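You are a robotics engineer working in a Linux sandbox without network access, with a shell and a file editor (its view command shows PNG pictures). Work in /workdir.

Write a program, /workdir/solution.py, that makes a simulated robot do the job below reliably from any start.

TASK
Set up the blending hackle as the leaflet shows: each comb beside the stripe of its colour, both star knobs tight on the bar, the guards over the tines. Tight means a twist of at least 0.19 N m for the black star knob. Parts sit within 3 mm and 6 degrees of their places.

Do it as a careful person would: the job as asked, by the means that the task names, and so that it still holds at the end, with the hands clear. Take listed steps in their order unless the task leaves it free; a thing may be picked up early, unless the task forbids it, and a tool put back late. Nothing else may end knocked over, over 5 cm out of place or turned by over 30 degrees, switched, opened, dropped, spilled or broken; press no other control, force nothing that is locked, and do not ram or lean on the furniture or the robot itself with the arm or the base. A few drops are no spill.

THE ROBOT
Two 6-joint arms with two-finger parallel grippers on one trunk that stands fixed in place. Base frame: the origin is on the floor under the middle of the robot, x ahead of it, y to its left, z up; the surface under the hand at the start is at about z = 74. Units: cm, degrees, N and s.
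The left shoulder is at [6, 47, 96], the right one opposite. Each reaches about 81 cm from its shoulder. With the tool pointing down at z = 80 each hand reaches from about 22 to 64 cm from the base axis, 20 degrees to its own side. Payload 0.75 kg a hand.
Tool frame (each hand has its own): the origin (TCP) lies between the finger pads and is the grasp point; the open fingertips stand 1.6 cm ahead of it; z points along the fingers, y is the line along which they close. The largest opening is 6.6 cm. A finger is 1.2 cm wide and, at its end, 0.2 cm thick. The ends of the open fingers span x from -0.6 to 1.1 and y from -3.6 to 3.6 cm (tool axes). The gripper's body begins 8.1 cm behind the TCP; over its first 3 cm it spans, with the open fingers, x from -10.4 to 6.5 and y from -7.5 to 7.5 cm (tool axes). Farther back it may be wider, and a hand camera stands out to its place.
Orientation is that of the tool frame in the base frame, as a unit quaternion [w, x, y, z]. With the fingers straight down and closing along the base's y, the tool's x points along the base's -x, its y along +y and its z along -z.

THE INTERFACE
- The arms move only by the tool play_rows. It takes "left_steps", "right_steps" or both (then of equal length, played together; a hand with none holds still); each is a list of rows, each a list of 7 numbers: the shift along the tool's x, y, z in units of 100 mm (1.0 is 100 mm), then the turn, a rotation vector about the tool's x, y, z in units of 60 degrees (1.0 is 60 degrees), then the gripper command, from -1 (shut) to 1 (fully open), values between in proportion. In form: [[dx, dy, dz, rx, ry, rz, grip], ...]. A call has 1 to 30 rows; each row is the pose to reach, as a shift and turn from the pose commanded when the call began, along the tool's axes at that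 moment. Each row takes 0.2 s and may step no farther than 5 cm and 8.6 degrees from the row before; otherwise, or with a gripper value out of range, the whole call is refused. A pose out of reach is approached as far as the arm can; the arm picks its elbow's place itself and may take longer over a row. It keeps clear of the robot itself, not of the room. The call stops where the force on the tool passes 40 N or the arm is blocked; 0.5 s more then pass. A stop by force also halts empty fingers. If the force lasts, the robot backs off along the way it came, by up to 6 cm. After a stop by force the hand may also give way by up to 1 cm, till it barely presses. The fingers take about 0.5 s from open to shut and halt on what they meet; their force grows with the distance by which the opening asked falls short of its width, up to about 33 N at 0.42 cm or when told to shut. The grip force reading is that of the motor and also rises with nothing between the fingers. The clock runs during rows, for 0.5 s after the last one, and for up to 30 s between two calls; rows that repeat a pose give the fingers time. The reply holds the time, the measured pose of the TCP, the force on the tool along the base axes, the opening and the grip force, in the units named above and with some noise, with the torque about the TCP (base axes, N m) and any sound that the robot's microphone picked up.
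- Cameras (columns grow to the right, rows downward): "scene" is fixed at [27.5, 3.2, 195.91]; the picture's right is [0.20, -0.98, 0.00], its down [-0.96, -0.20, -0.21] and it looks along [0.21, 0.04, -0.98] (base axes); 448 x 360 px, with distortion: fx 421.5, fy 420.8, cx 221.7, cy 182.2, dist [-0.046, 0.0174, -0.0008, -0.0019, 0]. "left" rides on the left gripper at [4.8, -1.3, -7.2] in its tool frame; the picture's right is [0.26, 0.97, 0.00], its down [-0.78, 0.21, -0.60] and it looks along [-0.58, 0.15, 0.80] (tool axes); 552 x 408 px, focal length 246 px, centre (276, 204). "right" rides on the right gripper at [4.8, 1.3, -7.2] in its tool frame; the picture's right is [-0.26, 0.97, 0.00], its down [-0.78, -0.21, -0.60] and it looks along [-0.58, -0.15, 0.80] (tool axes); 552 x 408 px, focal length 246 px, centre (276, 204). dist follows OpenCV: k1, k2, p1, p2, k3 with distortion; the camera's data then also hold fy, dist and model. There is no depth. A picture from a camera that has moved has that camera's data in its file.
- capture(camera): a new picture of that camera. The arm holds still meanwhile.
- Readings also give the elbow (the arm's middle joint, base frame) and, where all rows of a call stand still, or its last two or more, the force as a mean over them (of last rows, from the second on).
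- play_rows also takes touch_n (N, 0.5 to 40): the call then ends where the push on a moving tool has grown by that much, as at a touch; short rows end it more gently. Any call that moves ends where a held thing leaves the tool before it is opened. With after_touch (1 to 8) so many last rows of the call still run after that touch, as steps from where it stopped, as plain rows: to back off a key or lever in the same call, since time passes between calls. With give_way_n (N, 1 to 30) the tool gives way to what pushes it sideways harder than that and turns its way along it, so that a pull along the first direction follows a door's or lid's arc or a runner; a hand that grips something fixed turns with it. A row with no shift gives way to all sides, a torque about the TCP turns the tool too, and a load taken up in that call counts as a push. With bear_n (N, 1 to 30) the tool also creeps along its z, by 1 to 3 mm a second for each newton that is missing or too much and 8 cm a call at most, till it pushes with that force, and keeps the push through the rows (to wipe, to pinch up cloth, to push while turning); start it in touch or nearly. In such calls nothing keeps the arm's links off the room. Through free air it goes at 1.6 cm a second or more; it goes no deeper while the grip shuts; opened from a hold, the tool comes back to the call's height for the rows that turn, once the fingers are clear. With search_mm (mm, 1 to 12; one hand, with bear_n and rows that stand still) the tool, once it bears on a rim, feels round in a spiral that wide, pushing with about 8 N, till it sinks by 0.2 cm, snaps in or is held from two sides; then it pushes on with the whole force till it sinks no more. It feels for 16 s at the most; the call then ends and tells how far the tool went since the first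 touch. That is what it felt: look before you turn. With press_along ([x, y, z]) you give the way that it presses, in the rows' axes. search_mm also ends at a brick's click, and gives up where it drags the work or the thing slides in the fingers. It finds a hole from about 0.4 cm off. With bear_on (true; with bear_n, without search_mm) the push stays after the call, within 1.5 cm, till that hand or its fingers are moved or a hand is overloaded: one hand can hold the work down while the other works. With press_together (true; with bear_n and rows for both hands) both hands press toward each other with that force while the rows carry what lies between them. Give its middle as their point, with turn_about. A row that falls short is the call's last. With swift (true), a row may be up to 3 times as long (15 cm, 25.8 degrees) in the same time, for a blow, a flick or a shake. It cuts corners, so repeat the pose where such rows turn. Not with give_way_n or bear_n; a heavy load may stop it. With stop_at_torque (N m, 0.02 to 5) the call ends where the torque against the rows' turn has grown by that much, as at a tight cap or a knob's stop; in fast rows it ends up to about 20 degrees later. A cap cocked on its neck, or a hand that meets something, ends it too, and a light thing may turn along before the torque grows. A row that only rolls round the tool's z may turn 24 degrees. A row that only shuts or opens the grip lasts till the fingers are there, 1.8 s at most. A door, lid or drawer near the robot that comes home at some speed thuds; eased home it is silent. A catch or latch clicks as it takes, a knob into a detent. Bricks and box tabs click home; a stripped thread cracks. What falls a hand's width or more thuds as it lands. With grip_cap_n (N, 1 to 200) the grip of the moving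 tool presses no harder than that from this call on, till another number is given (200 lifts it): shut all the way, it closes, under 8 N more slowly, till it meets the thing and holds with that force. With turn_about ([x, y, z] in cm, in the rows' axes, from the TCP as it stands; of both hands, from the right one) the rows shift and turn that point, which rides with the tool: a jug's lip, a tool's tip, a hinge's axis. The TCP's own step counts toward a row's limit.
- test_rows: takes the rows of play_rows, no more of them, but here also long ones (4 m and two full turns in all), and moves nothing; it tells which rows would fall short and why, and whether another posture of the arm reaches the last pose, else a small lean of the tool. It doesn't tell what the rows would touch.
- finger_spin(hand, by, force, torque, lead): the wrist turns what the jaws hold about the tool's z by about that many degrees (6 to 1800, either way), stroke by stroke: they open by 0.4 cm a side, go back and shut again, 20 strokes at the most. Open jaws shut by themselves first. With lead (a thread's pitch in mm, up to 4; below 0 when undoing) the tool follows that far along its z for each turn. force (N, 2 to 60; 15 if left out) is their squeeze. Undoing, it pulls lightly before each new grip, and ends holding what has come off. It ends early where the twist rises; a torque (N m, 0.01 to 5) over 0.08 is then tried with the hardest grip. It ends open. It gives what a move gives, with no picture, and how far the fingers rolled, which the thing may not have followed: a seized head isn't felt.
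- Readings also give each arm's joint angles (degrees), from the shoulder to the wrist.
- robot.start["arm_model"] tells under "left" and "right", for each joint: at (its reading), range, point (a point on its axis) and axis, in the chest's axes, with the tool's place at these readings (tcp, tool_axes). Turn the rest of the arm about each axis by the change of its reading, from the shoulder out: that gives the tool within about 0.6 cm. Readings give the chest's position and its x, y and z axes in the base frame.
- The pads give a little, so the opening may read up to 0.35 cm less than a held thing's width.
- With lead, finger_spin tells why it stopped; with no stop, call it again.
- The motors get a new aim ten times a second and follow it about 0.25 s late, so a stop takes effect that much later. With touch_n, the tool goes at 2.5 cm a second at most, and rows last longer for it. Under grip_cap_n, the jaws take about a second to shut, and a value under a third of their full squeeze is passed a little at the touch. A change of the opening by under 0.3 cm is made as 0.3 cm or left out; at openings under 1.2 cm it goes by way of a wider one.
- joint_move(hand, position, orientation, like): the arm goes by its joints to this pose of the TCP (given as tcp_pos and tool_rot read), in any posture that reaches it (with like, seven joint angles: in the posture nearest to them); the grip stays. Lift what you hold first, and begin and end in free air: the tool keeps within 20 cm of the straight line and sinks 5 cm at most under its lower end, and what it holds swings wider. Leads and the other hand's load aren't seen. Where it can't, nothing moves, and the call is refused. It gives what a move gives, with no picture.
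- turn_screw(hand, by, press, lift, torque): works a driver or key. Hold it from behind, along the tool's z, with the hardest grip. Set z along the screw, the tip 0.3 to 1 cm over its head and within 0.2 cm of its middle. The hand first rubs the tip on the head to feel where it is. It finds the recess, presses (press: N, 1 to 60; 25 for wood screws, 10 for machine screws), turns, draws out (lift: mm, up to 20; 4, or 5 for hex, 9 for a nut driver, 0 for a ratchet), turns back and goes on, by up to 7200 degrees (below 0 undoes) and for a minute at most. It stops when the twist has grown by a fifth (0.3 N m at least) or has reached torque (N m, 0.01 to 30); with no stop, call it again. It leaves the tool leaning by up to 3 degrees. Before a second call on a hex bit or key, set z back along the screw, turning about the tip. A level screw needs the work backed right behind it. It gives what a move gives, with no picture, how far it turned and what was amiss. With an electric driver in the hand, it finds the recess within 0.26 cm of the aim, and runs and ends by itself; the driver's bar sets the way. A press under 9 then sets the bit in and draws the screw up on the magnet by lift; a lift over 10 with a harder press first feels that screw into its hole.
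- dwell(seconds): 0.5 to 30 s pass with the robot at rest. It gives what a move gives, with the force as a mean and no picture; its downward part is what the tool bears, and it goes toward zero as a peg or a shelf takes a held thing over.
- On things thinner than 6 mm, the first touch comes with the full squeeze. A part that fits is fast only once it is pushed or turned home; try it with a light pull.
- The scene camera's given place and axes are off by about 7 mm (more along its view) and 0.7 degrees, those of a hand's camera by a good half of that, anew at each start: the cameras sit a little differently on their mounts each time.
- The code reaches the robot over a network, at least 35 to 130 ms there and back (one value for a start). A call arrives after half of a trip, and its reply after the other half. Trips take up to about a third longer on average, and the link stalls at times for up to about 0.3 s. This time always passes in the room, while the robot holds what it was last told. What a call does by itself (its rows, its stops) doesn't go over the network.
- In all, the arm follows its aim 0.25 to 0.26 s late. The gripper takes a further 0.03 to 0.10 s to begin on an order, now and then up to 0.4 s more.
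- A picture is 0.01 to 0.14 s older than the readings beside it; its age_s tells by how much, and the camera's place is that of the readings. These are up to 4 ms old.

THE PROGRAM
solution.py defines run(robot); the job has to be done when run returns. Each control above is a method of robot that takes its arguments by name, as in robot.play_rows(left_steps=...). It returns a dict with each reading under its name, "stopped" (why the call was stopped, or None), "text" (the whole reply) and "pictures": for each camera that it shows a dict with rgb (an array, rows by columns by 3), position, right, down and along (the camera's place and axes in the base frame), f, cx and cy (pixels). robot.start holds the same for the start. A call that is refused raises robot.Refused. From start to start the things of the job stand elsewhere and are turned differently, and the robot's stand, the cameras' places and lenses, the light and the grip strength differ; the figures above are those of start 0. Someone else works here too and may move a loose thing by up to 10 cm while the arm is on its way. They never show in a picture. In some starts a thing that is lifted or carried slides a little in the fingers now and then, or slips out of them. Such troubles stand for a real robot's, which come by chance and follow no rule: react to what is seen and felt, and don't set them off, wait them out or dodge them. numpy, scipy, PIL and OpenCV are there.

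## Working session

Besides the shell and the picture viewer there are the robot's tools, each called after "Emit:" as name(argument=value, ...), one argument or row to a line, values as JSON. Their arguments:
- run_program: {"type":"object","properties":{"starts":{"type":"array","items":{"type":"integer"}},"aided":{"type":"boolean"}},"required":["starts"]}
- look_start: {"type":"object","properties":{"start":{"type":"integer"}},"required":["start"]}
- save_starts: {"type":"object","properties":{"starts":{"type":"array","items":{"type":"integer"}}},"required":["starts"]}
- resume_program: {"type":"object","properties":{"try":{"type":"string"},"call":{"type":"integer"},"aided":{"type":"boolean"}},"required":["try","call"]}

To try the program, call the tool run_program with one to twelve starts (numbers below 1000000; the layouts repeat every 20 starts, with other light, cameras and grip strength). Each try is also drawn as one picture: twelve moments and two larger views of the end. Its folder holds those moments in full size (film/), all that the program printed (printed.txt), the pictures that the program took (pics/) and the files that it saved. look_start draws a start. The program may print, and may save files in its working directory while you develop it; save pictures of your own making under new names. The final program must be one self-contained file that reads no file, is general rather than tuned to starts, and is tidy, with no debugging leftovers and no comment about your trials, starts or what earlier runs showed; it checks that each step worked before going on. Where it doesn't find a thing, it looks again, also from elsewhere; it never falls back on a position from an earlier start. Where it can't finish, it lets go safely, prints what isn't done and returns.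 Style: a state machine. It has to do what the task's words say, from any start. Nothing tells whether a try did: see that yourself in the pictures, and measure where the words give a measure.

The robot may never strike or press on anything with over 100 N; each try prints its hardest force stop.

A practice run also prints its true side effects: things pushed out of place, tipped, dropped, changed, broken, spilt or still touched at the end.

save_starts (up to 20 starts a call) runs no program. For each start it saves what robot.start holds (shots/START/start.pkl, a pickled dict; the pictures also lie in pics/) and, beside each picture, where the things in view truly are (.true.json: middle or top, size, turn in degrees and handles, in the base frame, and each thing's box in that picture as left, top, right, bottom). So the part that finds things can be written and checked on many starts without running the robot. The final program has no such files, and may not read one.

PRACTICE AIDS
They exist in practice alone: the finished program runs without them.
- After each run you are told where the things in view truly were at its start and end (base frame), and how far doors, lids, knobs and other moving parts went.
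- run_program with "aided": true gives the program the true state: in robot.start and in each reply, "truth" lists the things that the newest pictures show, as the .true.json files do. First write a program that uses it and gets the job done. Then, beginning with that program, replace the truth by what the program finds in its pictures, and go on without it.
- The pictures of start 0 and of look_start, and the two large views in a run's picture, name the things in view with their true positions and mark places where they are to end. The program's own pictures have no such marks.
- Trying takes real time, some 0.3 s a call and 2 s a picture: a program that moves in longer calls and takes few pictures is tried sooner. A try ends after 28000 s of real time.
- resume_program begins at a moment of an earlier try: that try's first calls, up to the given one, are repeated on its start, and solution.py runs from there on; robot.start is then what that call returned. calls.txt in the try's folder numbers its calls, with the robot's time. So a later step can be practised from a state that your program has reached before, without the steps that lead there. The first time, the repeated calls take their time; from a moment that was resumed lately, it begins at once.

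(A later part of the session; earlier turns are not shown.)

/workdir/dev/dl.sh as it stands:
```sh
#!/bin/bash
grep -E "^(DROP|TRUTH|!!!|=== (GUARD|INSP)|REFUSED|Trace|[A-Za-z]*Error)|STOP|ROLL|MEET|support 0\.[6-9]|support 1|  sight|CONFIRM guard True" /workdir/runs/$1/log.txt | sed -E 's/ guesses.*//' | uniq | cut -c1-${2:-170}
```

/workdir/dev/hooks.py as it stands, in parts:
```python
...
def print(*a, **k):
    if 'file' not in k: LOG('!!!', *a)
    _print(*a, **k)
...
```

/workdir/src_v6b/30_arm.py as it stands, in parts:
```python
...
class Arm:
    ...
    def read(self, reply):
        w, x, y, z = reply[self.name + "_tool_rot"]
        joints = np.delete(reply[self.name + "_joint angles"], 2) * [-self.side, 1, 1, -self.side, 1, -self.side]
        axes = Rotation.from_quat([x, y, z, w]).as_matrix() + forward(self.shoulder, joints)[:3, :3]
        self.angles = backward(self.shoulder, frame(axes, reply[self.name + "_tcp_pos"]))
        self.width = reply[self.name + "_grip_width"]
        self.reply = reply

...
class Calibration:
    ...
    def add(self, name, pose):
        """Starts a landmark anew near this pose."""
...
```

```bash
cd /workdir && dev/dl.sh 039_start312 170 | grep -v support
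```

```text
=== GUARD #679 t1256 real 1
  sight #681r share 0.99 n 151 guard [ 43.75 -41.59  77.8 ] yaw 175 tilt 0 off [ 0.04 -0.05  0.15  0.25 -0.3   0.02]
DROP 1 at [ 44.38 -35.81  92.17] yaw -180 tilt 5 after setbacks 0
!!! guard: dropped on purpose
TRUTH 1 #717 [('tine g', [47.5, -31.2, 76.6], -2.0, 0), ('tine g', [44.7, -35.9, 76.6], -1.0, 0)]
=== GUARD #717 t1307 real 47
  sight #719r share 0.95 n 145 guard [ 44.03 -35.86  77.79] yaw -1 tilt 0 off [ 0.   -0.08  0.01 -0.14  0.35 -0.3 ]
DROP 2 at [ 42.7  -24.05  91.6 ] yaw 24 tilt 4 after setbacks 0
!!! guard: dropped on purpose
TRUTH 2 #755 [('tine g', [47.8, -31.6, 76.4], 4.0, 3), ('tine g', [42.1, -22.3, 75.7], 41.0, 95)]
=== GUARD #755 t1361 real 212
  sight #757r share 0.97 n 147 guard [ 47.11 -31.55  77.49] yaw 4 tilt 3 off [-0.05  0.01 -0.16 -0.35 -2.73 -0.44]
DROP 3 at [ 42.98 -23.29  91.92] yaw 26 tilt 5 after setbacks 0
!!! guard: dropped on purpose
TRUTH 3 #793 [('tine g', [46.3, -23.1, 75.8], 36.0, 84), ('tine g', [42.3, -22.6, 75.7], 37.0, 95)]
=== GUARD #793 t1442 real 373
  sight #795r share 0.79 n 131 guard on its side [ 41.84 -22.22  77.17] yaw 37 tilt 2 off [0. 0. 0. 0. 0. 0.]
!!! guard: the guard lies otherwise than it seemed
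=== GUARD #795 t1476 real 387
  sight #797r share 0.98 n 162 guard on its side [ 41.62 -22.41  76.44] yaw 37 tilt 7 off [-0.28  0.01 -0.73 -2.62  4.44  0.1 ]
#801 STOP play_rows {} clock: 1494.4
!!! guard: the right arm was stopped: stopped in row 1 (right hand): the force on the tool passed its limit at 50 N (the readings are from after the stop); the commanded 
TRUTH 3 #828 [('tine g', [46.9, -22.6, 75.7], 43.0, 86), ('tine g', [42.3, -22.2, 75.7], 39.0, 95)]
=== GUARD #828 t1529 real 553
  sight #830r share 1.00 n 162 guard on its side [ 46.17 -22.43  76.43] yaw 44 tilt 7 off [-0.01  0.04 -0.03 -1.5   0.18  0.12]
  meeting   MEET [35.13 12.   92.8 ] yaw 90 tilt 58 ease 19.0
DROP 4 at [42.66 17.14 91.33] yaw 131 tilt 7 after setbacks 2
!!! guard: dropped on purpose
TRUTH 4 #877 [('tine g', [40.6, 15.4, 75.7], 177.0, 124), ('tine g', [42.3, -22.2, 75.7], 38.0, 95)]
=== GUARD #877 t1633 real 743
  sight #879r share 1.00 n 162 guard on its side [ 41.67 -22.03  76.42] yaw 39 tilt 7 off [ 0.    0.04  0.02 -1.69  0.23 -0.09]
  meeting   MEET [35.15 12.   92.8 ] yaw 90 tilt 58 ease 19.1
  meeting   MEET [ 39.15 -12.    92.8 ] yaw 90 tilt 32 ease 22.2
DROP 5 at [42.01 13.89 91.14] yaw 122 tilt 5 after setbacks 0
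!!! guard: dropped on purpose
TRUTH 5 #933 [('tine g', [40.6, 15.4, 75.7], 177.0, 124), ('tine g', [50.9, 23.1, 75.4], 169.0, 90)]
=== GUARD #933 t1756 real 823
  sight #936l share 1.00 n 155 guard on its side [50.17 23.15 76.01] yaw 169 tilt 0 off [0. 0. 0. 0. 0. 0.]
!!! guard: the guard lies otherwise than it seemed
=== GUARD #936 t1766 real 832
  sight #939l share 0.87 n 190 guard on its side [39.75 15.2  76.  ] yaw 177 tilt 23 off [0. 0. 0. 0. 0. 0.]
!!! guard: the guard lies otherwise than it seemed
=== GUARD #939 t1778 real 851
  sight #941l share 0.92 n 185 guard on its side [39.71 15.06 74.92] yaw 177 tilt 13 off [-0.    0.54 -0.95 10.03  0.05 -0.13]
!!! guard: something is in the left hand's way
!!! survey: something is in the left hand's way
TRUTH 5 #970 [('tine g', [40.6, 15.4, 75.7], 177.0, 129), ('tine g', [50.9, 23.1, 75.4], 169.0, 90)]
=== GUARD #970 t1835 real 1006
  sight #973l share 0.94 n 307 upturned guard [39.89 16.51 76.45] yaw 177 tilt 50 off [ 0.08 -0.11 -0.04  0.4   0.06 -0.1 ]
!!! guard: the fingers did not get the upturned guard
TRUTH 5 #1004 [('tine g', [40.5, 15.3, 75.7], 180.0, 141), ('tine g', [50.9, 22.8, 75.4], 169.0, 90)]
=== GUARD #1004 t1926 real 1071
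  sight #1007l share 0.99 n 151 guard on its side [50.21 22.93 75.95] yaw 169 tilt 0 off [0. 0. 0. 0. 0. 0.]
!!! guard: the guard lies otherwise than it seemed
=== GUARD #1007 t1935 real 1080
  sight #1009l share 1.00 n 158 guard on its side [50.21 22.93 76.  ] yaw 169 tilt 0 off [ 0.   -0.    0.05 -0.24 -0.04 -0.04]
  meeting   MEET [35.15 12.   92.8 ] yaw -90 tilt 32 ease 19.1
DROP 6 at [ 41.97 -18.33  91.28] yaw -144 tilt 5 after setbacks 6
!!! guard: dropped on purpose
TRUTH 6 #1056 [('tine g', [40.5, 15.3, 75.7], 180.0, 142), ('tine g', [42.2, -18.3, 75.3], 27.0, 0)]
=== GUARD #1056 t2014 real 1273
  sight #1058r share 0.99 n 149 guard [ 41.54 -18.23  76.42] yaw 27 tilt 0 off [ 0.1   0.27 -0.59  0.32 -0.14 -0.89]
DROP 7 at [ 44.55 -31.17  91.75] yaw 10 tilt 1 after setbacks 0
!!! guard: dropped on purpose
TRUTH 7 #1094 [('tine g', [40.5, 15.3, 75.7], 180.0, 142), ('tine g', [45.2, -31.1, 76.6], 11.0, 0)]
=== GUARD #1094 t2094 real 1316
  sight #1096r share 0.97 n 148 guard [ 44.54 -31.07  77.67] yaw 11 tilt 0 off [ 0.03 -0.05 -0.03  0.46 -0.03  0.01]
  seated #1119r share 0.99 n 154 CONFIRM guard True shares [0.99] views 1 [-0.06  0.16 -0.04 -6.47 -0.17  0.15]
  seated #1133r share 0.98 n 126 CONFIRM guard True shares [0.98] views 1 [ 0.03  0.31 -0.09 -9.46  0.07  0.14]
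  seated #1149r share 0.96 n 108 CONFIRM guard True shares [0.96] views 1 [ 0.07  0.17 -0.01 -5.87  0.14  0.3 ]
  seated #1165r share 1.00 n 156 CONFIRM guard True shares [1.] views 1 [ 0.03 -0.14 -0.05  6.26  0.18 -0.12]
  seated #1180r share 0.97 n 152 CONFIRM guard True shares [0.97] views 1 [ 0.03 -0.07 -0.05  3.67  0.15  0.07]
  seated #1193r share 0.98 n 108 CONFIRM guard True shares [0.98] views 1 [ 0.05  0.02 -0.04  0.92  0.05 -0.04]
=== GUARD #1193 t2205 real 1415
  sight #1196l share 0.92 n 310 upturned guard [39.58 16.12 76.51] yaw 180 tilt 38 off [0. 0. 0. 0. 0. 0.]
!!! guard: the guard lies otherwise than it seemed
=== GUARD #1196 t2215 real 1434
  sight #1199l share 0.96 n 260 upturned guard [39.79 16.2  76.63] yaw 180 tilt 38 off [-0.21  0.01  0.15  0.63 -0.15  0.07]
  meeting   MEET [35.14 12.   92.8 ] yaw -90 tilt 32 ease 19.2
  meeting   MEET [ 43.14 -12.    92.8 ] yaw -115 tilt 58 ease 25.0
!!! guard: the right hand does not get the upturned guard
!!! recover: something is in the left hand's way
  seated #1247r share 0.99 n 153 CONFIRM guard True shares [0.99] views 1 [-0.03 -0.27  0.05  8.83  0.67  0.17]
TRUTH 7 #1252 [('tine g', [44.6, 13.3, 75.8], -44.0, 85), ('tine g', [37.4, -1.9, 85.0], 72.0, 11)]
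  seated #1266r share 0.99 n 152 CONFIRM guard True shares [0.99] views 1 [-0.08 -0.06 -0.05  3.75  0.23  0.09]
  seated #1281r share 0.95 n 105 CONFIRM guard True shares [0.95] views 1 [-0.07  0.16 -0.03 -6.17  0.2  -0.06]
  seated #1294r share 0.98 n 108 CONFIRM guard True shares [0.98] views 1 [-0.05 -0.01 -0.02  1.08  0.19  0.11]
=== GUARD #1294 t2414 real 1710
  sight #1297l share 1.00 n 148 guard on its side [43.9  13.3  76.51] yaw 136 tilt 7 off [-0.08  0.04 -0.05 -3.1   0.5  -0.09]
  meeting   MEET [35.13 12.   92.8 ] yaw -90 tilt 45 ease 19.1
  meeting   MEET [ 39.13 -12.    92.8 ] yaw -90 tilt 58 ease 22.1
  seated #1350r share 0.97 n 154 CONFIRM guard True shares [0.97] views 1 [ 0.12 -0.18  0.02  7.1   0.04  0.08]
  seated #1364r share 0.99 n 156 CONFIRM guard True shares [0.99] views 1 [ 0.13 -0.14  0.02  6.94 -0.02  0.01]
  seated #1380r share 0.97 n 126 CONFIRM guard True shares [0.97] views 1 [ 0.07  0.28 -0.04 -7.83  0.15  0.09]
  seated #1392r share 0.95 n 104 CONFIRM guard True shares [0.95] views 1 [ 0.1   0.06  0.02  0.04  0.11 -0.16]
=== INSPECT #1392 t2547 real 1864
  seated #1408r share 1.00 n 110 CONFIRM guard True shares [1.] views 1 [-0.05 -0.03 -0.02  1.65  0.27  0.13]
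  seated #1410r share 0.98 n 111 CONFIRM guard True shares [0.98] views 1 [ 0.05  0.07 -0.02 -0.13  0.15 -0.14]
!!! The hackle is set up.
```

```bash
cd /workdir && sed -n '/=== GUARD #1196/,/=== SURVEY/p' runs/039_start312/log.txt | cut -c1-170; sed -n '/=== GUARD #939/,/=== SURVEY/p' runs/039_start312/log.txt | cut -c1-170; sed -n '/=== GUARD #795/,/=== SURVEY/p' runs/039_start312/log.txt | cut -c1-170
```

```text
=== GUARD #1196 t2215 real 1434
    #1198 t2235 l rows 33 tip [33.76 17.73 78.83] miss [ 0.09 -0.04  0.12] lean 38 w 3.99 F [-0.1, 0.5, 3.1] 
  sight #1199l share 0.96 n 260 upturned guard [39.79 16.2  76.63] yaw 180 tilt 38 off [-0.21  0.01  0.15  0.63 -0.15  0.07]
    #1200 grip l 2.9 -> 2.89 0.0
    #1201 t2238 l rows 6 tip [34.52 15.37 75.64] miss [0.27 0.27 0.33] lean 39 w 2.85 F [-7.5, 11.4, 15.9] 
    #1202 t2239 l rows 3 tip [34.78 15.26 75.62] miss [0.53 0.16 0.31] lean 39 w 2.77 F [-9.7, 15.4, 24.3] 
    #1203 grip l 0.0 -> 1.48 24.0
    #1204 t2242 l rows 5 tip [34.07 14.98 77.33] miss [-0.75 -0.4  -0.9 ] lean 38 w 1.48 F [5.1, -3.5, -7.7] 
  see_held #1205l share 0.57 n 135 upturned guard moved [-0.11 -0.01 -0.59 -0.65  1.8  -0.75]
  meeting   MEET [35.14 12.   92.8 ] yaw -90 tilt 32 ease 19.2
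    #1206 t2249 l rows 25 tip [34.39 17.08 92.  ] miss [-0.16  0.01 -0.02] lean 33 w 1.48 F [-9.6, 5.8, -1.6] 
  see_held #1207l share 0.56 n 136 upturned guard moved [ 0.11  0.02 -0.67  1.2  -3.14 -0.9 ]
    #1208 t2254 r rows 18 tip [27.77  2.84 95.84] miss [ 0.13 -0.26 -0.11] lean 60 w 6.61 F [-1.3, -7.7, 1.5] 
    #1209 t2256 r rows 6 tip [30.99  4.76 93.62] miss [-0.19 -0.03 -0.11] lean 60 w 6.61 F [-2.9, -9.3, 1.9] 
    #1211 t2258 r rows 9 tip [35.9   7.63 90.61] miss [-0.65  0.48  0.28] lean 63 w 6.61 F [-6.5, -10.0, 4.4] 
    #1212 grip r 0.0 -> 0.0 18.1
    #1213 grip r 6.6 -> 6.57 0.0
    #1214 t2264 r rows 9 tip [30.7   2.95 94.31] miss [ 0.85 -0.16 -0.27] lean 62 w 6.57 F [2.6, 10.7, -5.0] 
    #1215 t2268 r rows 19 tip [ 28.7  -34.99 106.03] miss [-0.3   0.01  0.03] lean 10 w 6.57 F [5.7, 4.0, 1.3] 
  meeting   MEET [ 43.14 -12.    92.8 ] yaw -115 tilt 58 ease 25.0
    #1216 t2273 l rows 22 tip [45.77 -7.39 92.14] miss [-0.05  0.25 -0.14] lean 57 w 1.48 F [-4.9, 8.1, 1.8] 
  see_held #1217l share 0.31 n 89 upturned guard moved [ 0.11  0.02 -0.67  1.2  -3.14 -0.9 ]
    #1218 t2278 r rows 13 tip [ 44.11 -22.26  98.57] miss [-0.12 -0.18 -0.06] lean 38 w 6.57 F [-9.7, -3.2, -0.7] 
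    #1219 t2279 r rows 6 tip [ 43.03 -19.75  95.24] miss [ 0.12 -0.15  0.12] lean 38 w 6.57 F [1.4, 0.2, 4.5] 
    #1221 t2282 r rows 9 tip [ 45.53 -24.61 102.1 ] miss [-0.11  0.1  -0.18] lean 39 w 6.57 F [-11.5, -1.7, -3.3] 
    #1222 t2285 r rows 13 tip [ 29.05 -35.   105.87] miss [ 0.05 -0.   -0.13] lean 10 w 6.57 F [5.1, 3.5, 3.6] 
  roll_over log failed AttributeError("'Fit' object has no attribute 'kind'")
!!! guard: the right hand does not get the upturned guard
=== RECOVER #1222 t2285 real 1507
    #1227 grip l 2.3 -> 2.32 0.1
!!! recover: something is in the left hand's way
=== RECOVER #1228 t2308 real 1532
=== SURVEY #1228 t2308 real 1532
=== GUARD #939 t1778 real 851
    #940 t1794 l rows 9 tip [45.38 15.35 78.98] miss [-0.01  0.    0.04] lean 3 w 3.99 F [1.0, -0.5, 2.5] 
  sight #941l share 0.92 n 185 guard on its side [39.71 15.06 74.92] yaw 177 tilt 13 off [-0.    0.54 -0.95 10.03  0.05 -0.13]
    #942 grip l 3.6 -> 3.57 0.0
!!! guard: something is in the left hand's way
=== RECOVER #943 t1797 real 862
=== SURVEY #943 t1797 real 862
=== GUARD #795 t1476 real 387
    #796 t1490 r rows 9 tip [ 36.76 -25.99  80.36] miss [0.07 0.04 0.02] lean 12 w 3.99 F [1.2, 0.3, 4.4] 
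  sight #797r share 0.98 n 162 guard on its side [ 41.62 -22.41  76.44] yaw 37 tilt 7 off [-0.28  0.01 -0.73 -2.62  4.44  0.1 ]
    #798 grip r 3.6 -> 3.57 0.0
    #799 t1493 r rows 7 tip [ 37.12 -25.8   76.66] miss [-0.12  0.08  1.02] lean 9 w 3.61 F [-13.6, -8.4, 33.3] 
    #800 t1494 r rows 1 tip [ 37.17 -25.77  76.66] miss [ 0.05  0.03 -0.  ] lean 9 w 3.61 F [-13.8, -8.3, 32.0] push [-1.45 -0.93  1.64] twist 0.19
#801 STOP play_rows {} clock: 1494.4
!!! guard: the right arm was stopped: stopped in row 1 (right hand): the force on the tool passed its limit at 50 N (the readings are from after the stop); the commanded 
=== RECOVER #801 t1494 real 398
    #802 grip r 4.2 -> 4.26 0.1
=== SURVEY #802 t1495 real 398
```

```bash
cd /workdir && cp -r src src_v7 && cat src/10_geometry.py src/60_tow.py; cat src/[0-9]*.py > tmp/all.py; awk 'length>120 {print FILENAME":"FNR": "length}' src/*.py | wc -l; python -m pyflakes tmp/all.py 2>&1 | head; python - <<'EOF'
import re,ast
s=open('/workdir/tmp/all.py').read(); t=ast.parse(s)
names=set()
for n in ast.walk(t):
    if isinstance(n,(ast.FunctionDef,ast.ClassDef)): names.add(n.name)
    if isinstance(n,ast.Name) and isinstance(n.ctx,ast.Store): names.add(n.id)
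    if isinstance(n,ast.Attribute) and isinstance(n.ctx,ast.Store): names.add(n.attr)
    if isinstance(n,ast.arg): names.add(n.arg)
print([n for n in names if len(re.findall(r'\b'+n+r'\b',s))<2])
EOF
```

```text
import contextlib
import enum
import itertools

import cv2
import numpy as np
from scipy import ndimage
from scipy.spatial import ConvexHull
from scipy.spatial.transform import Rotation

# ------------------------------------------------------------------ geometry (cm, degrees)


def shift(x=0.0, y=0.0, z=0.0):
    pose = np.eye(4)
    pose[:3, 3] = x, y, z
    return pose


def turn(x=0.0, y=0.0, z=0.0):
    pose = np.eye(4)
    pose[:3, :3] = cv2.Rodrigues(np.radians([x, y, z]))[0]
    return pose


def frame(axes, origin):
    pose = np.eye(4)
    left, _, right = np.linalg.svd(axes)
    pose[:3, :3], pose[:3, 3] = left @ right, origin
    return pose


def inverse(pose):
    result = np.eye(4)
    result[:3, :3] = pose[:3, :3].T
    result[:3, 3] = -pose[:3, :3].T @ pose[:3, 3]
    return result


def apply(pose, points):
    return np.asarray(points, float) @ pose[:3, :3].T + pose[:3, 3]


def moved(pose, step):
    """The pose after a shift and a turn (six numbers) in its own axes."""
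    return pose @ shift(*step[:3]) @ turn(*step[3:])


def difference(start, end):
    """The step that moves start to end."""
    between = inverse(start) @ end
    return np.r_[between[:3, 3], Rotation.from_matrix(between[:3, :3]).as_rotvec(degrees=True)]


def flat(x, y, z, yaw):
    return shift(x, y, z) @ turn(z=yaw)


def yaw_of(pose):
    return np.degrees(np.arctan2(pose[1, 0], pose[0, 0]))


def tilt_of(pose):
    return np.degrees(np.arccos(np.clip(pose[2, 2], -1, 1)))


def wrap(angle, period=360.0):
    return (angle + period / 2) % period - period / 2


def unit(vectors):
    return vectors / np.maximum(np.linalg.norm(vectors, axis=-1, keepdims=True), 1e-9)


def apart(a, b):
    """The level distance between two poses."""
    return np.linalg.norm(a[:2, 3] - b[:2, 3])


def within(a, b, cm, degrees):
    step = difference(a, b)
    return np.linalg.norm(step[:3]) < cm and np.linalg.norm(step[3:]) < degrees


class Convex:
    """A convex body: its corners, its planes and its edges with their two faces."""

    def __init__(self, corners):
        self.corners = np.array(corners, float)
        hull = ConvexHull(self.corners)
        self.planes = np.unique(hull.equations.round(6), axis=0)
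        edges = []
        for i, neighbours in enumerate(hull.neighbors):
            for j in neighbours:
                a, b = hull.equations[i, :3], hull.equations[j, :3]
                if j > i and a @ b < 0.9999:
                    ends = np.intersect1d(hull.simplices[i], hull.simplices[j])
                    edges.append([*self.corners[ends], a, b])
        self.edges = np.array(edges)

    def pierce(self, eye, points):
        """Where the rays from the eye (0) through the points (1) enter and leave."""
        rate = (points - eye) @ self.planes[:, :3].T
        rate[np.abs(rate) < 1e-9] = 1e-9
        at = -(self.planes[:, :3] @ eye + self.planes[:, 3]) / rate
        return np.where(rate < 0, at, -np.inf).max(1), np.where(rate > 0, at, np.inf).min(1)

    def distance(self, points):
        """About how far the points lie outside (below zero: inside)."""
        return (points @ self.planes[:, :3].T + self.planes[:, 3]).max(1)


def box(length, width, bottom, top, x=0.0, y=0.0):
    return Convex(list(itertools.product((x - length / 2, x + length / 2),
                                         (y - width / 2, y + width / 2), (bottom, top))))


def ring(radius, z, count, phase=0.0, x=0.0, y=0.0):
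    angle = np.radians(phase + np.arange(count) * 360 / count)
    return np.c_[x + radius * np.cos(angle), y + radius * np.sin(angle), np.full(count, z)]


def prism(radius, bottom, top, count, x=0.0, y=0.0):
    return Convex(np.r_[ring(radius, bottom, count, 0, x, y), ring(radius, top, count, 0, x, y)])



# ------------------------------------------------------------------ planning the block's way

SAFE = 87.8  # a hand and what it holds clear everything above this height
LEAN, BAR_LEAN = 12.0, 22.0  # of the fingers; leaning away from the tines keeps them off these
STROKE = 38.0  # a knob is turned from this far before the block's axis to this far past it
BAR_GRIP, GUARD_GRIP = 10.6, 5.5  # how far from their middles these are held
RELAY = 10.8  # how far behind the block's middle the hands pass things to each other


class Tow:
    """Plans the pulls on the block's studs that bring it to where both arms can work on it.

    Level points and directions are complex numbers here."""

    STEP, SWING = 2.0, 25.0  # cm of a step; how far from the pulled stud the block pivots
    OUTLINE = np.r_[np.add.outer(np.linspace(-14.7, 14.7, 25), [5j, -5j]).ravel(),
                    np.add.outer(np.linspace(-5j, 5j, 9), [14.7, -14.7]).ravel()]

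    def __init__(self, room, but=()):
        self.room, self.gap = room, room.open_ground([BLOCK, *but])

    @staticmethod
    def overreach(arm, tips, z, heading, lean=LEAN):
        back, up = (HAND + TIPS[2, 3]) * np.array([np.sin(np.radians(lean)), np.cos(np.radians(lean))])
        return np.hypot(np.abs(tips - back * heading - complex(*arm.shoulder[:2])), z + up - arm.shoulder[2]) - 58.5

    def fault(self, centre, axis):
        """By how many cm the block misses a good place for the work."""
        left, right = self.room.arms
        axis = np.where(axis.imag < 0, -axis, axis)
        outline, relay = centre[:, None] + axis[:, None] * self.OUTLINE, centre - 1j * RELAY * axis
        faults = [self.room.front + 1.2 - outline.real.min(1), 1.2 - self.gap(outline).min(1),
                  self.overreach(right, relay, TABLE, axis, 28),
                  self.overreach(left, relay + BAR_GRIP * axis, SAFE, -axis, BAR_LEAN),
                  self.overreach(right, relay - BAR_GRIP * axis, SAFE, axis, BAR_LEAN)]
        for side in (1, -1):
            row, stroke = centre + side * 1j * POCKET_Y * axis, np.exp(side * 1j * np.radians(STROKE))
            faults += [self.overreach(left, row + POCKET_X[0] * axis, BLOCK_TOP + 7, -axis, 30),
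                       self.overreach(right, row - GUARD_GRIP * axis, SAFE + 1.5, axis),
                       self.overreach(left, centre + STUD_X * axis, BLOCK_TOP + 4, -axis * stroke),
                       self.overreach(right, centre - STUD_X * axis, BLOCK_TOP + 4, axis * stroke)]
        return np.linalg.norm(np.maximum(faults, 0), axis=0)

    def plan(self):
        """The fault that the best series of pulls leaves, and its first pull: arm, stud, heading, length."""
        block, edge = self.room.block, self.room.front
        centre, axis = np.array([complex(*block[:2, 3])]), np.array([complex(*block[:2, 0])])
        outline = centre + axis * self.OUTLINE
        least_gap = min(self.gap(outline).min() - 0.25, 0.3)
        front, rear = min(outline.real.min(), edge) - 0.3, max(outline.real.max() + 0.3, edge + WORK_DEPTH)
        pulls = np.array(list(itertools.product((1, -1), (1, -1), range(0, 360, 15))))
        cost, first = np.zeros(1), np.zeros((1, 4))
        fault = self.fault(centre, axis)[0]
        best = 3 * fault, fault, None
        for depth in range(5 if fault > 0.9 else 0):
            spare = min(depth, 1)  # later pulls keep off the limits, so that they are still possible in their turn
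            node, pull = np.divmod(np.arange(len(centre) * len(pulls)), len(pulls))
            state, reached = (centre[node], axis[node], cost[node] + 1, first[node], pulls[pull]), []
            for length in self.STEP * np.arange(1, 9):
                centre, axis, cost, first, pull = state
                side, end, heading = pull.T
                way, stud = np.exp(1j * np.radians(heading)), centre + end * STUD_X * axis
                radial = stud - (SHOULDER[0] + 1j * side * SHOULDER[1])
                outward = (way * radial.conj()).real / np.abs(radial)
                lean = 2.8 * np.maximum(np.abs(radial) + self.STEP * np.maximum(outward, 0) - 58.5, 0)
                axis = axis * np.exp(1j * end * self.STEP * (way / axis).imag / self.SWING)
                centre = stud + self.STEP * way - end * STUD_X * axis
                outline = centre[:, None] + axis[:, None] * self.OUTLINE
                gap = self.gap(outline).min(1)
                cost = cost + self.STEP * (0.05 + 0.008 * lean * np.abs(outward) + 0.3 * np.maximum(outward, 0)
                                           + 0.15 * np.maximum(1.5 - gap, 0)
                                           + 0.3 * np.maximum(edge + 1 - outline.real.min(1), 0))
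                first = first if depth else np.c_[pull, np.full(len(pull), length)]
                fine = ((lean + 3 * spare < 35) & ((lean + 3 * spare) * np.abs(outward) < 25) & (outward + spare / 10 < 0.75)
                        & (gap - spare / 2 > least_gap) & (outline.real.min(1) - spare / 2 > front)
                        & (outline.real.max(1) + spare / 2 < rear))
                state = [values[fine] for values in (centre, axis, cost, first, pull)]
                reached.append(state)
            centre, axis, cost, first, _ = (np.concatenate(values) for values in zip(*reached))
            if len(centre) == 0:
                break
            fault = self.fault(centre, axis)
            winner = (cost + 3 * fault).argmin()
            if cost[winner] + 3 * fault[winner] < best[0]:
                best = cost[winner] + 3 * fault[winner], fault[winner], first[winner]
            order = np.argsort(cost + 0.6 * fault)
            cells = np.c_[centre.real / 1.2, centre.imag / 1.2, np.angle(axis ** 2, deg=True) / 9][order].round()
            keep = order[np.sort(np.unique(cells, axis=0, return_index=True)[1])[:500]]
            centre, axis, cost, first = centre[keep], axis[keep], cost[keep], first[keep]
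        return best[1:]
23
python3.13: No module named pyflakes
['tow', 'tighten', 'stage', 'finish', 'inspect', 'adjust', 'calibrate']
```

```bash
cd /workdir && awk 'length>120 {print FILENAME":"FNR":"$0}' src/*.py | sed 's/^src\///'
```

```text
20_vision.py:70:        return np.eye(4), [Convex(self.eye + (apply(pose, body.corners + 0.12 * np.sign(body.corners - body.corners.mean(0)))
30_arm.py:49:    hand = np.arctan2(rest[1, 2], rest[0, 2]), np.arccos(np.clip(rest[2, 2], -1, 1)), np.arctan2(rest[2, 1], -rest[2, 0])
30_arm.py:61:        front, rear = np.array([[0.964, side * (width / 2 + 0.031), 1.672], [-0.016, side * (width / 2 - 0.019), 1.555]])
30_arm.py:116:        angles = angles + errors[12:18] + np.r_[errors[18:21] * np.sin(wave) + errors[21:24] * (np.cos(wave) - 1), 0, 0, 0]
30_arm.py:172:        tips = [(forward(self.shoulder, angles + step) @ TIPS)[:3, 3] for step in np.r_[np.zeros((1, 6)), 1e-3 * np.eye(6)]]
30_arm.py:306:        parts = int(max(max(np.linalg.norm(step[:3]) / 4.7, np.linalg.norm(step[3:]) / 8.4) for step in steps.values())) + 1
40_parts.py:296:    SLOPES = [(1, 1), (2.4, 2.4), (1, 4), (4, 1), (4.5, 4.5), (1, 7), (7, 1), (12, 12)]  # how high over the table its two ends may lie
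40_parts.py:299:        super().__init__(name, "wood", bodies, model, search_guards, LENGTHWISE, width, depth, (0.3, 0.05, 0.3, 0.5, 3, 1.5))
40_parts.py:300:        self.skin = np.vstack([self.skin, *(np.linspace((-9, y, 0), (9, y, 0), 25) for y in np.array([-0.2, 0.2]) * self.size[1])])
40_parts.py:311:        return flat(*(a + b) / 2, np.degrees(np.arctan2(y, x))) @ turn(y=-np.degrees(np.arcsin(z))) @ shift(*-self.middle)
40_parts.py:367:        guesses = [place @ shift(z=-GUARD_WEIGHT) @ turn(x=roll) @ shift(z=GUARD_WEIGHT) for roll in (0, 5, -5, 10, -10)]
50_room.py:50:        return any((np.abs(apply(inverse(tray), pose[:3, 3])[:2]) < TRAY_SIZE / 2).all() for tray in self.trays.values())
60_tow.py:76:                fine = ((lean + 3 * spare < 35) & ((lean + 3 * spare) * np.abs(outward) < 25) & (outward + spare / 10 < 0.75)
70_hands.py:98:            burdens = np.array([abs(excess_lean(grasp)) / 8 + (lean_of(grasp) ** 2 + lean_of(part.pose @ grasp) ** 2) / 2000
70_hands.py:190:                slid = best_fit([view], kind.model, guesses, np.multiply(kind.play, [2, 1, 1, 1, 1, 1]), WIDE[1:], screens, 1)
70_hands.py:225:                    for x, y, swing, roll in itertools.product((0, 4, 8), (0, 6, -6, 12, -12), (0, 25, -25), (45, 32, 58))),
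70_hands.py:336:            steps = {arm: (-self.miss(arm, goal) * [1, 1, 0], difference(arm.pose, goal)[5]) for arm, goal in goals.items()}
90_job.py:81:                known, pose = self.sitter(kind, seat), self.seated(kind, seat, [] if kind is GUARD else views, but=self.loose)
90_job.py:202:        return (arm.distance(knob.pose[:3, 3]) < EASY_REACH and arm.side * knob.pose[1, 3] > 22 and not toppled(knob.pose)
90_job.py:237:        return sorted(self.parts(kind), key=lambda part: min(arm.distance(part.pose[:3, 3]) for arm in arms) - 100 * part.on_block())
90_job.py:263:        if any(self.easiest(arm, [bar.pose @ grasps[0]], BAR.opening, [bar], 1) is None for arm, grasps in choices.items()):
90_job.py:379:        grasp = next((grasp for grasp in grasps if arm.reaches(GUARD.plumb(hanging) @ shift(1, 0, 3) @ grasp)), grasps[-1])
90_job.py:409:        grip([arm], np.clip(GUARD_WIDTH + 2 * (way * apply(inverse(plumb), arm.tips)[1] - lead), GUARD_WIDTH, wide - 0.3))
```

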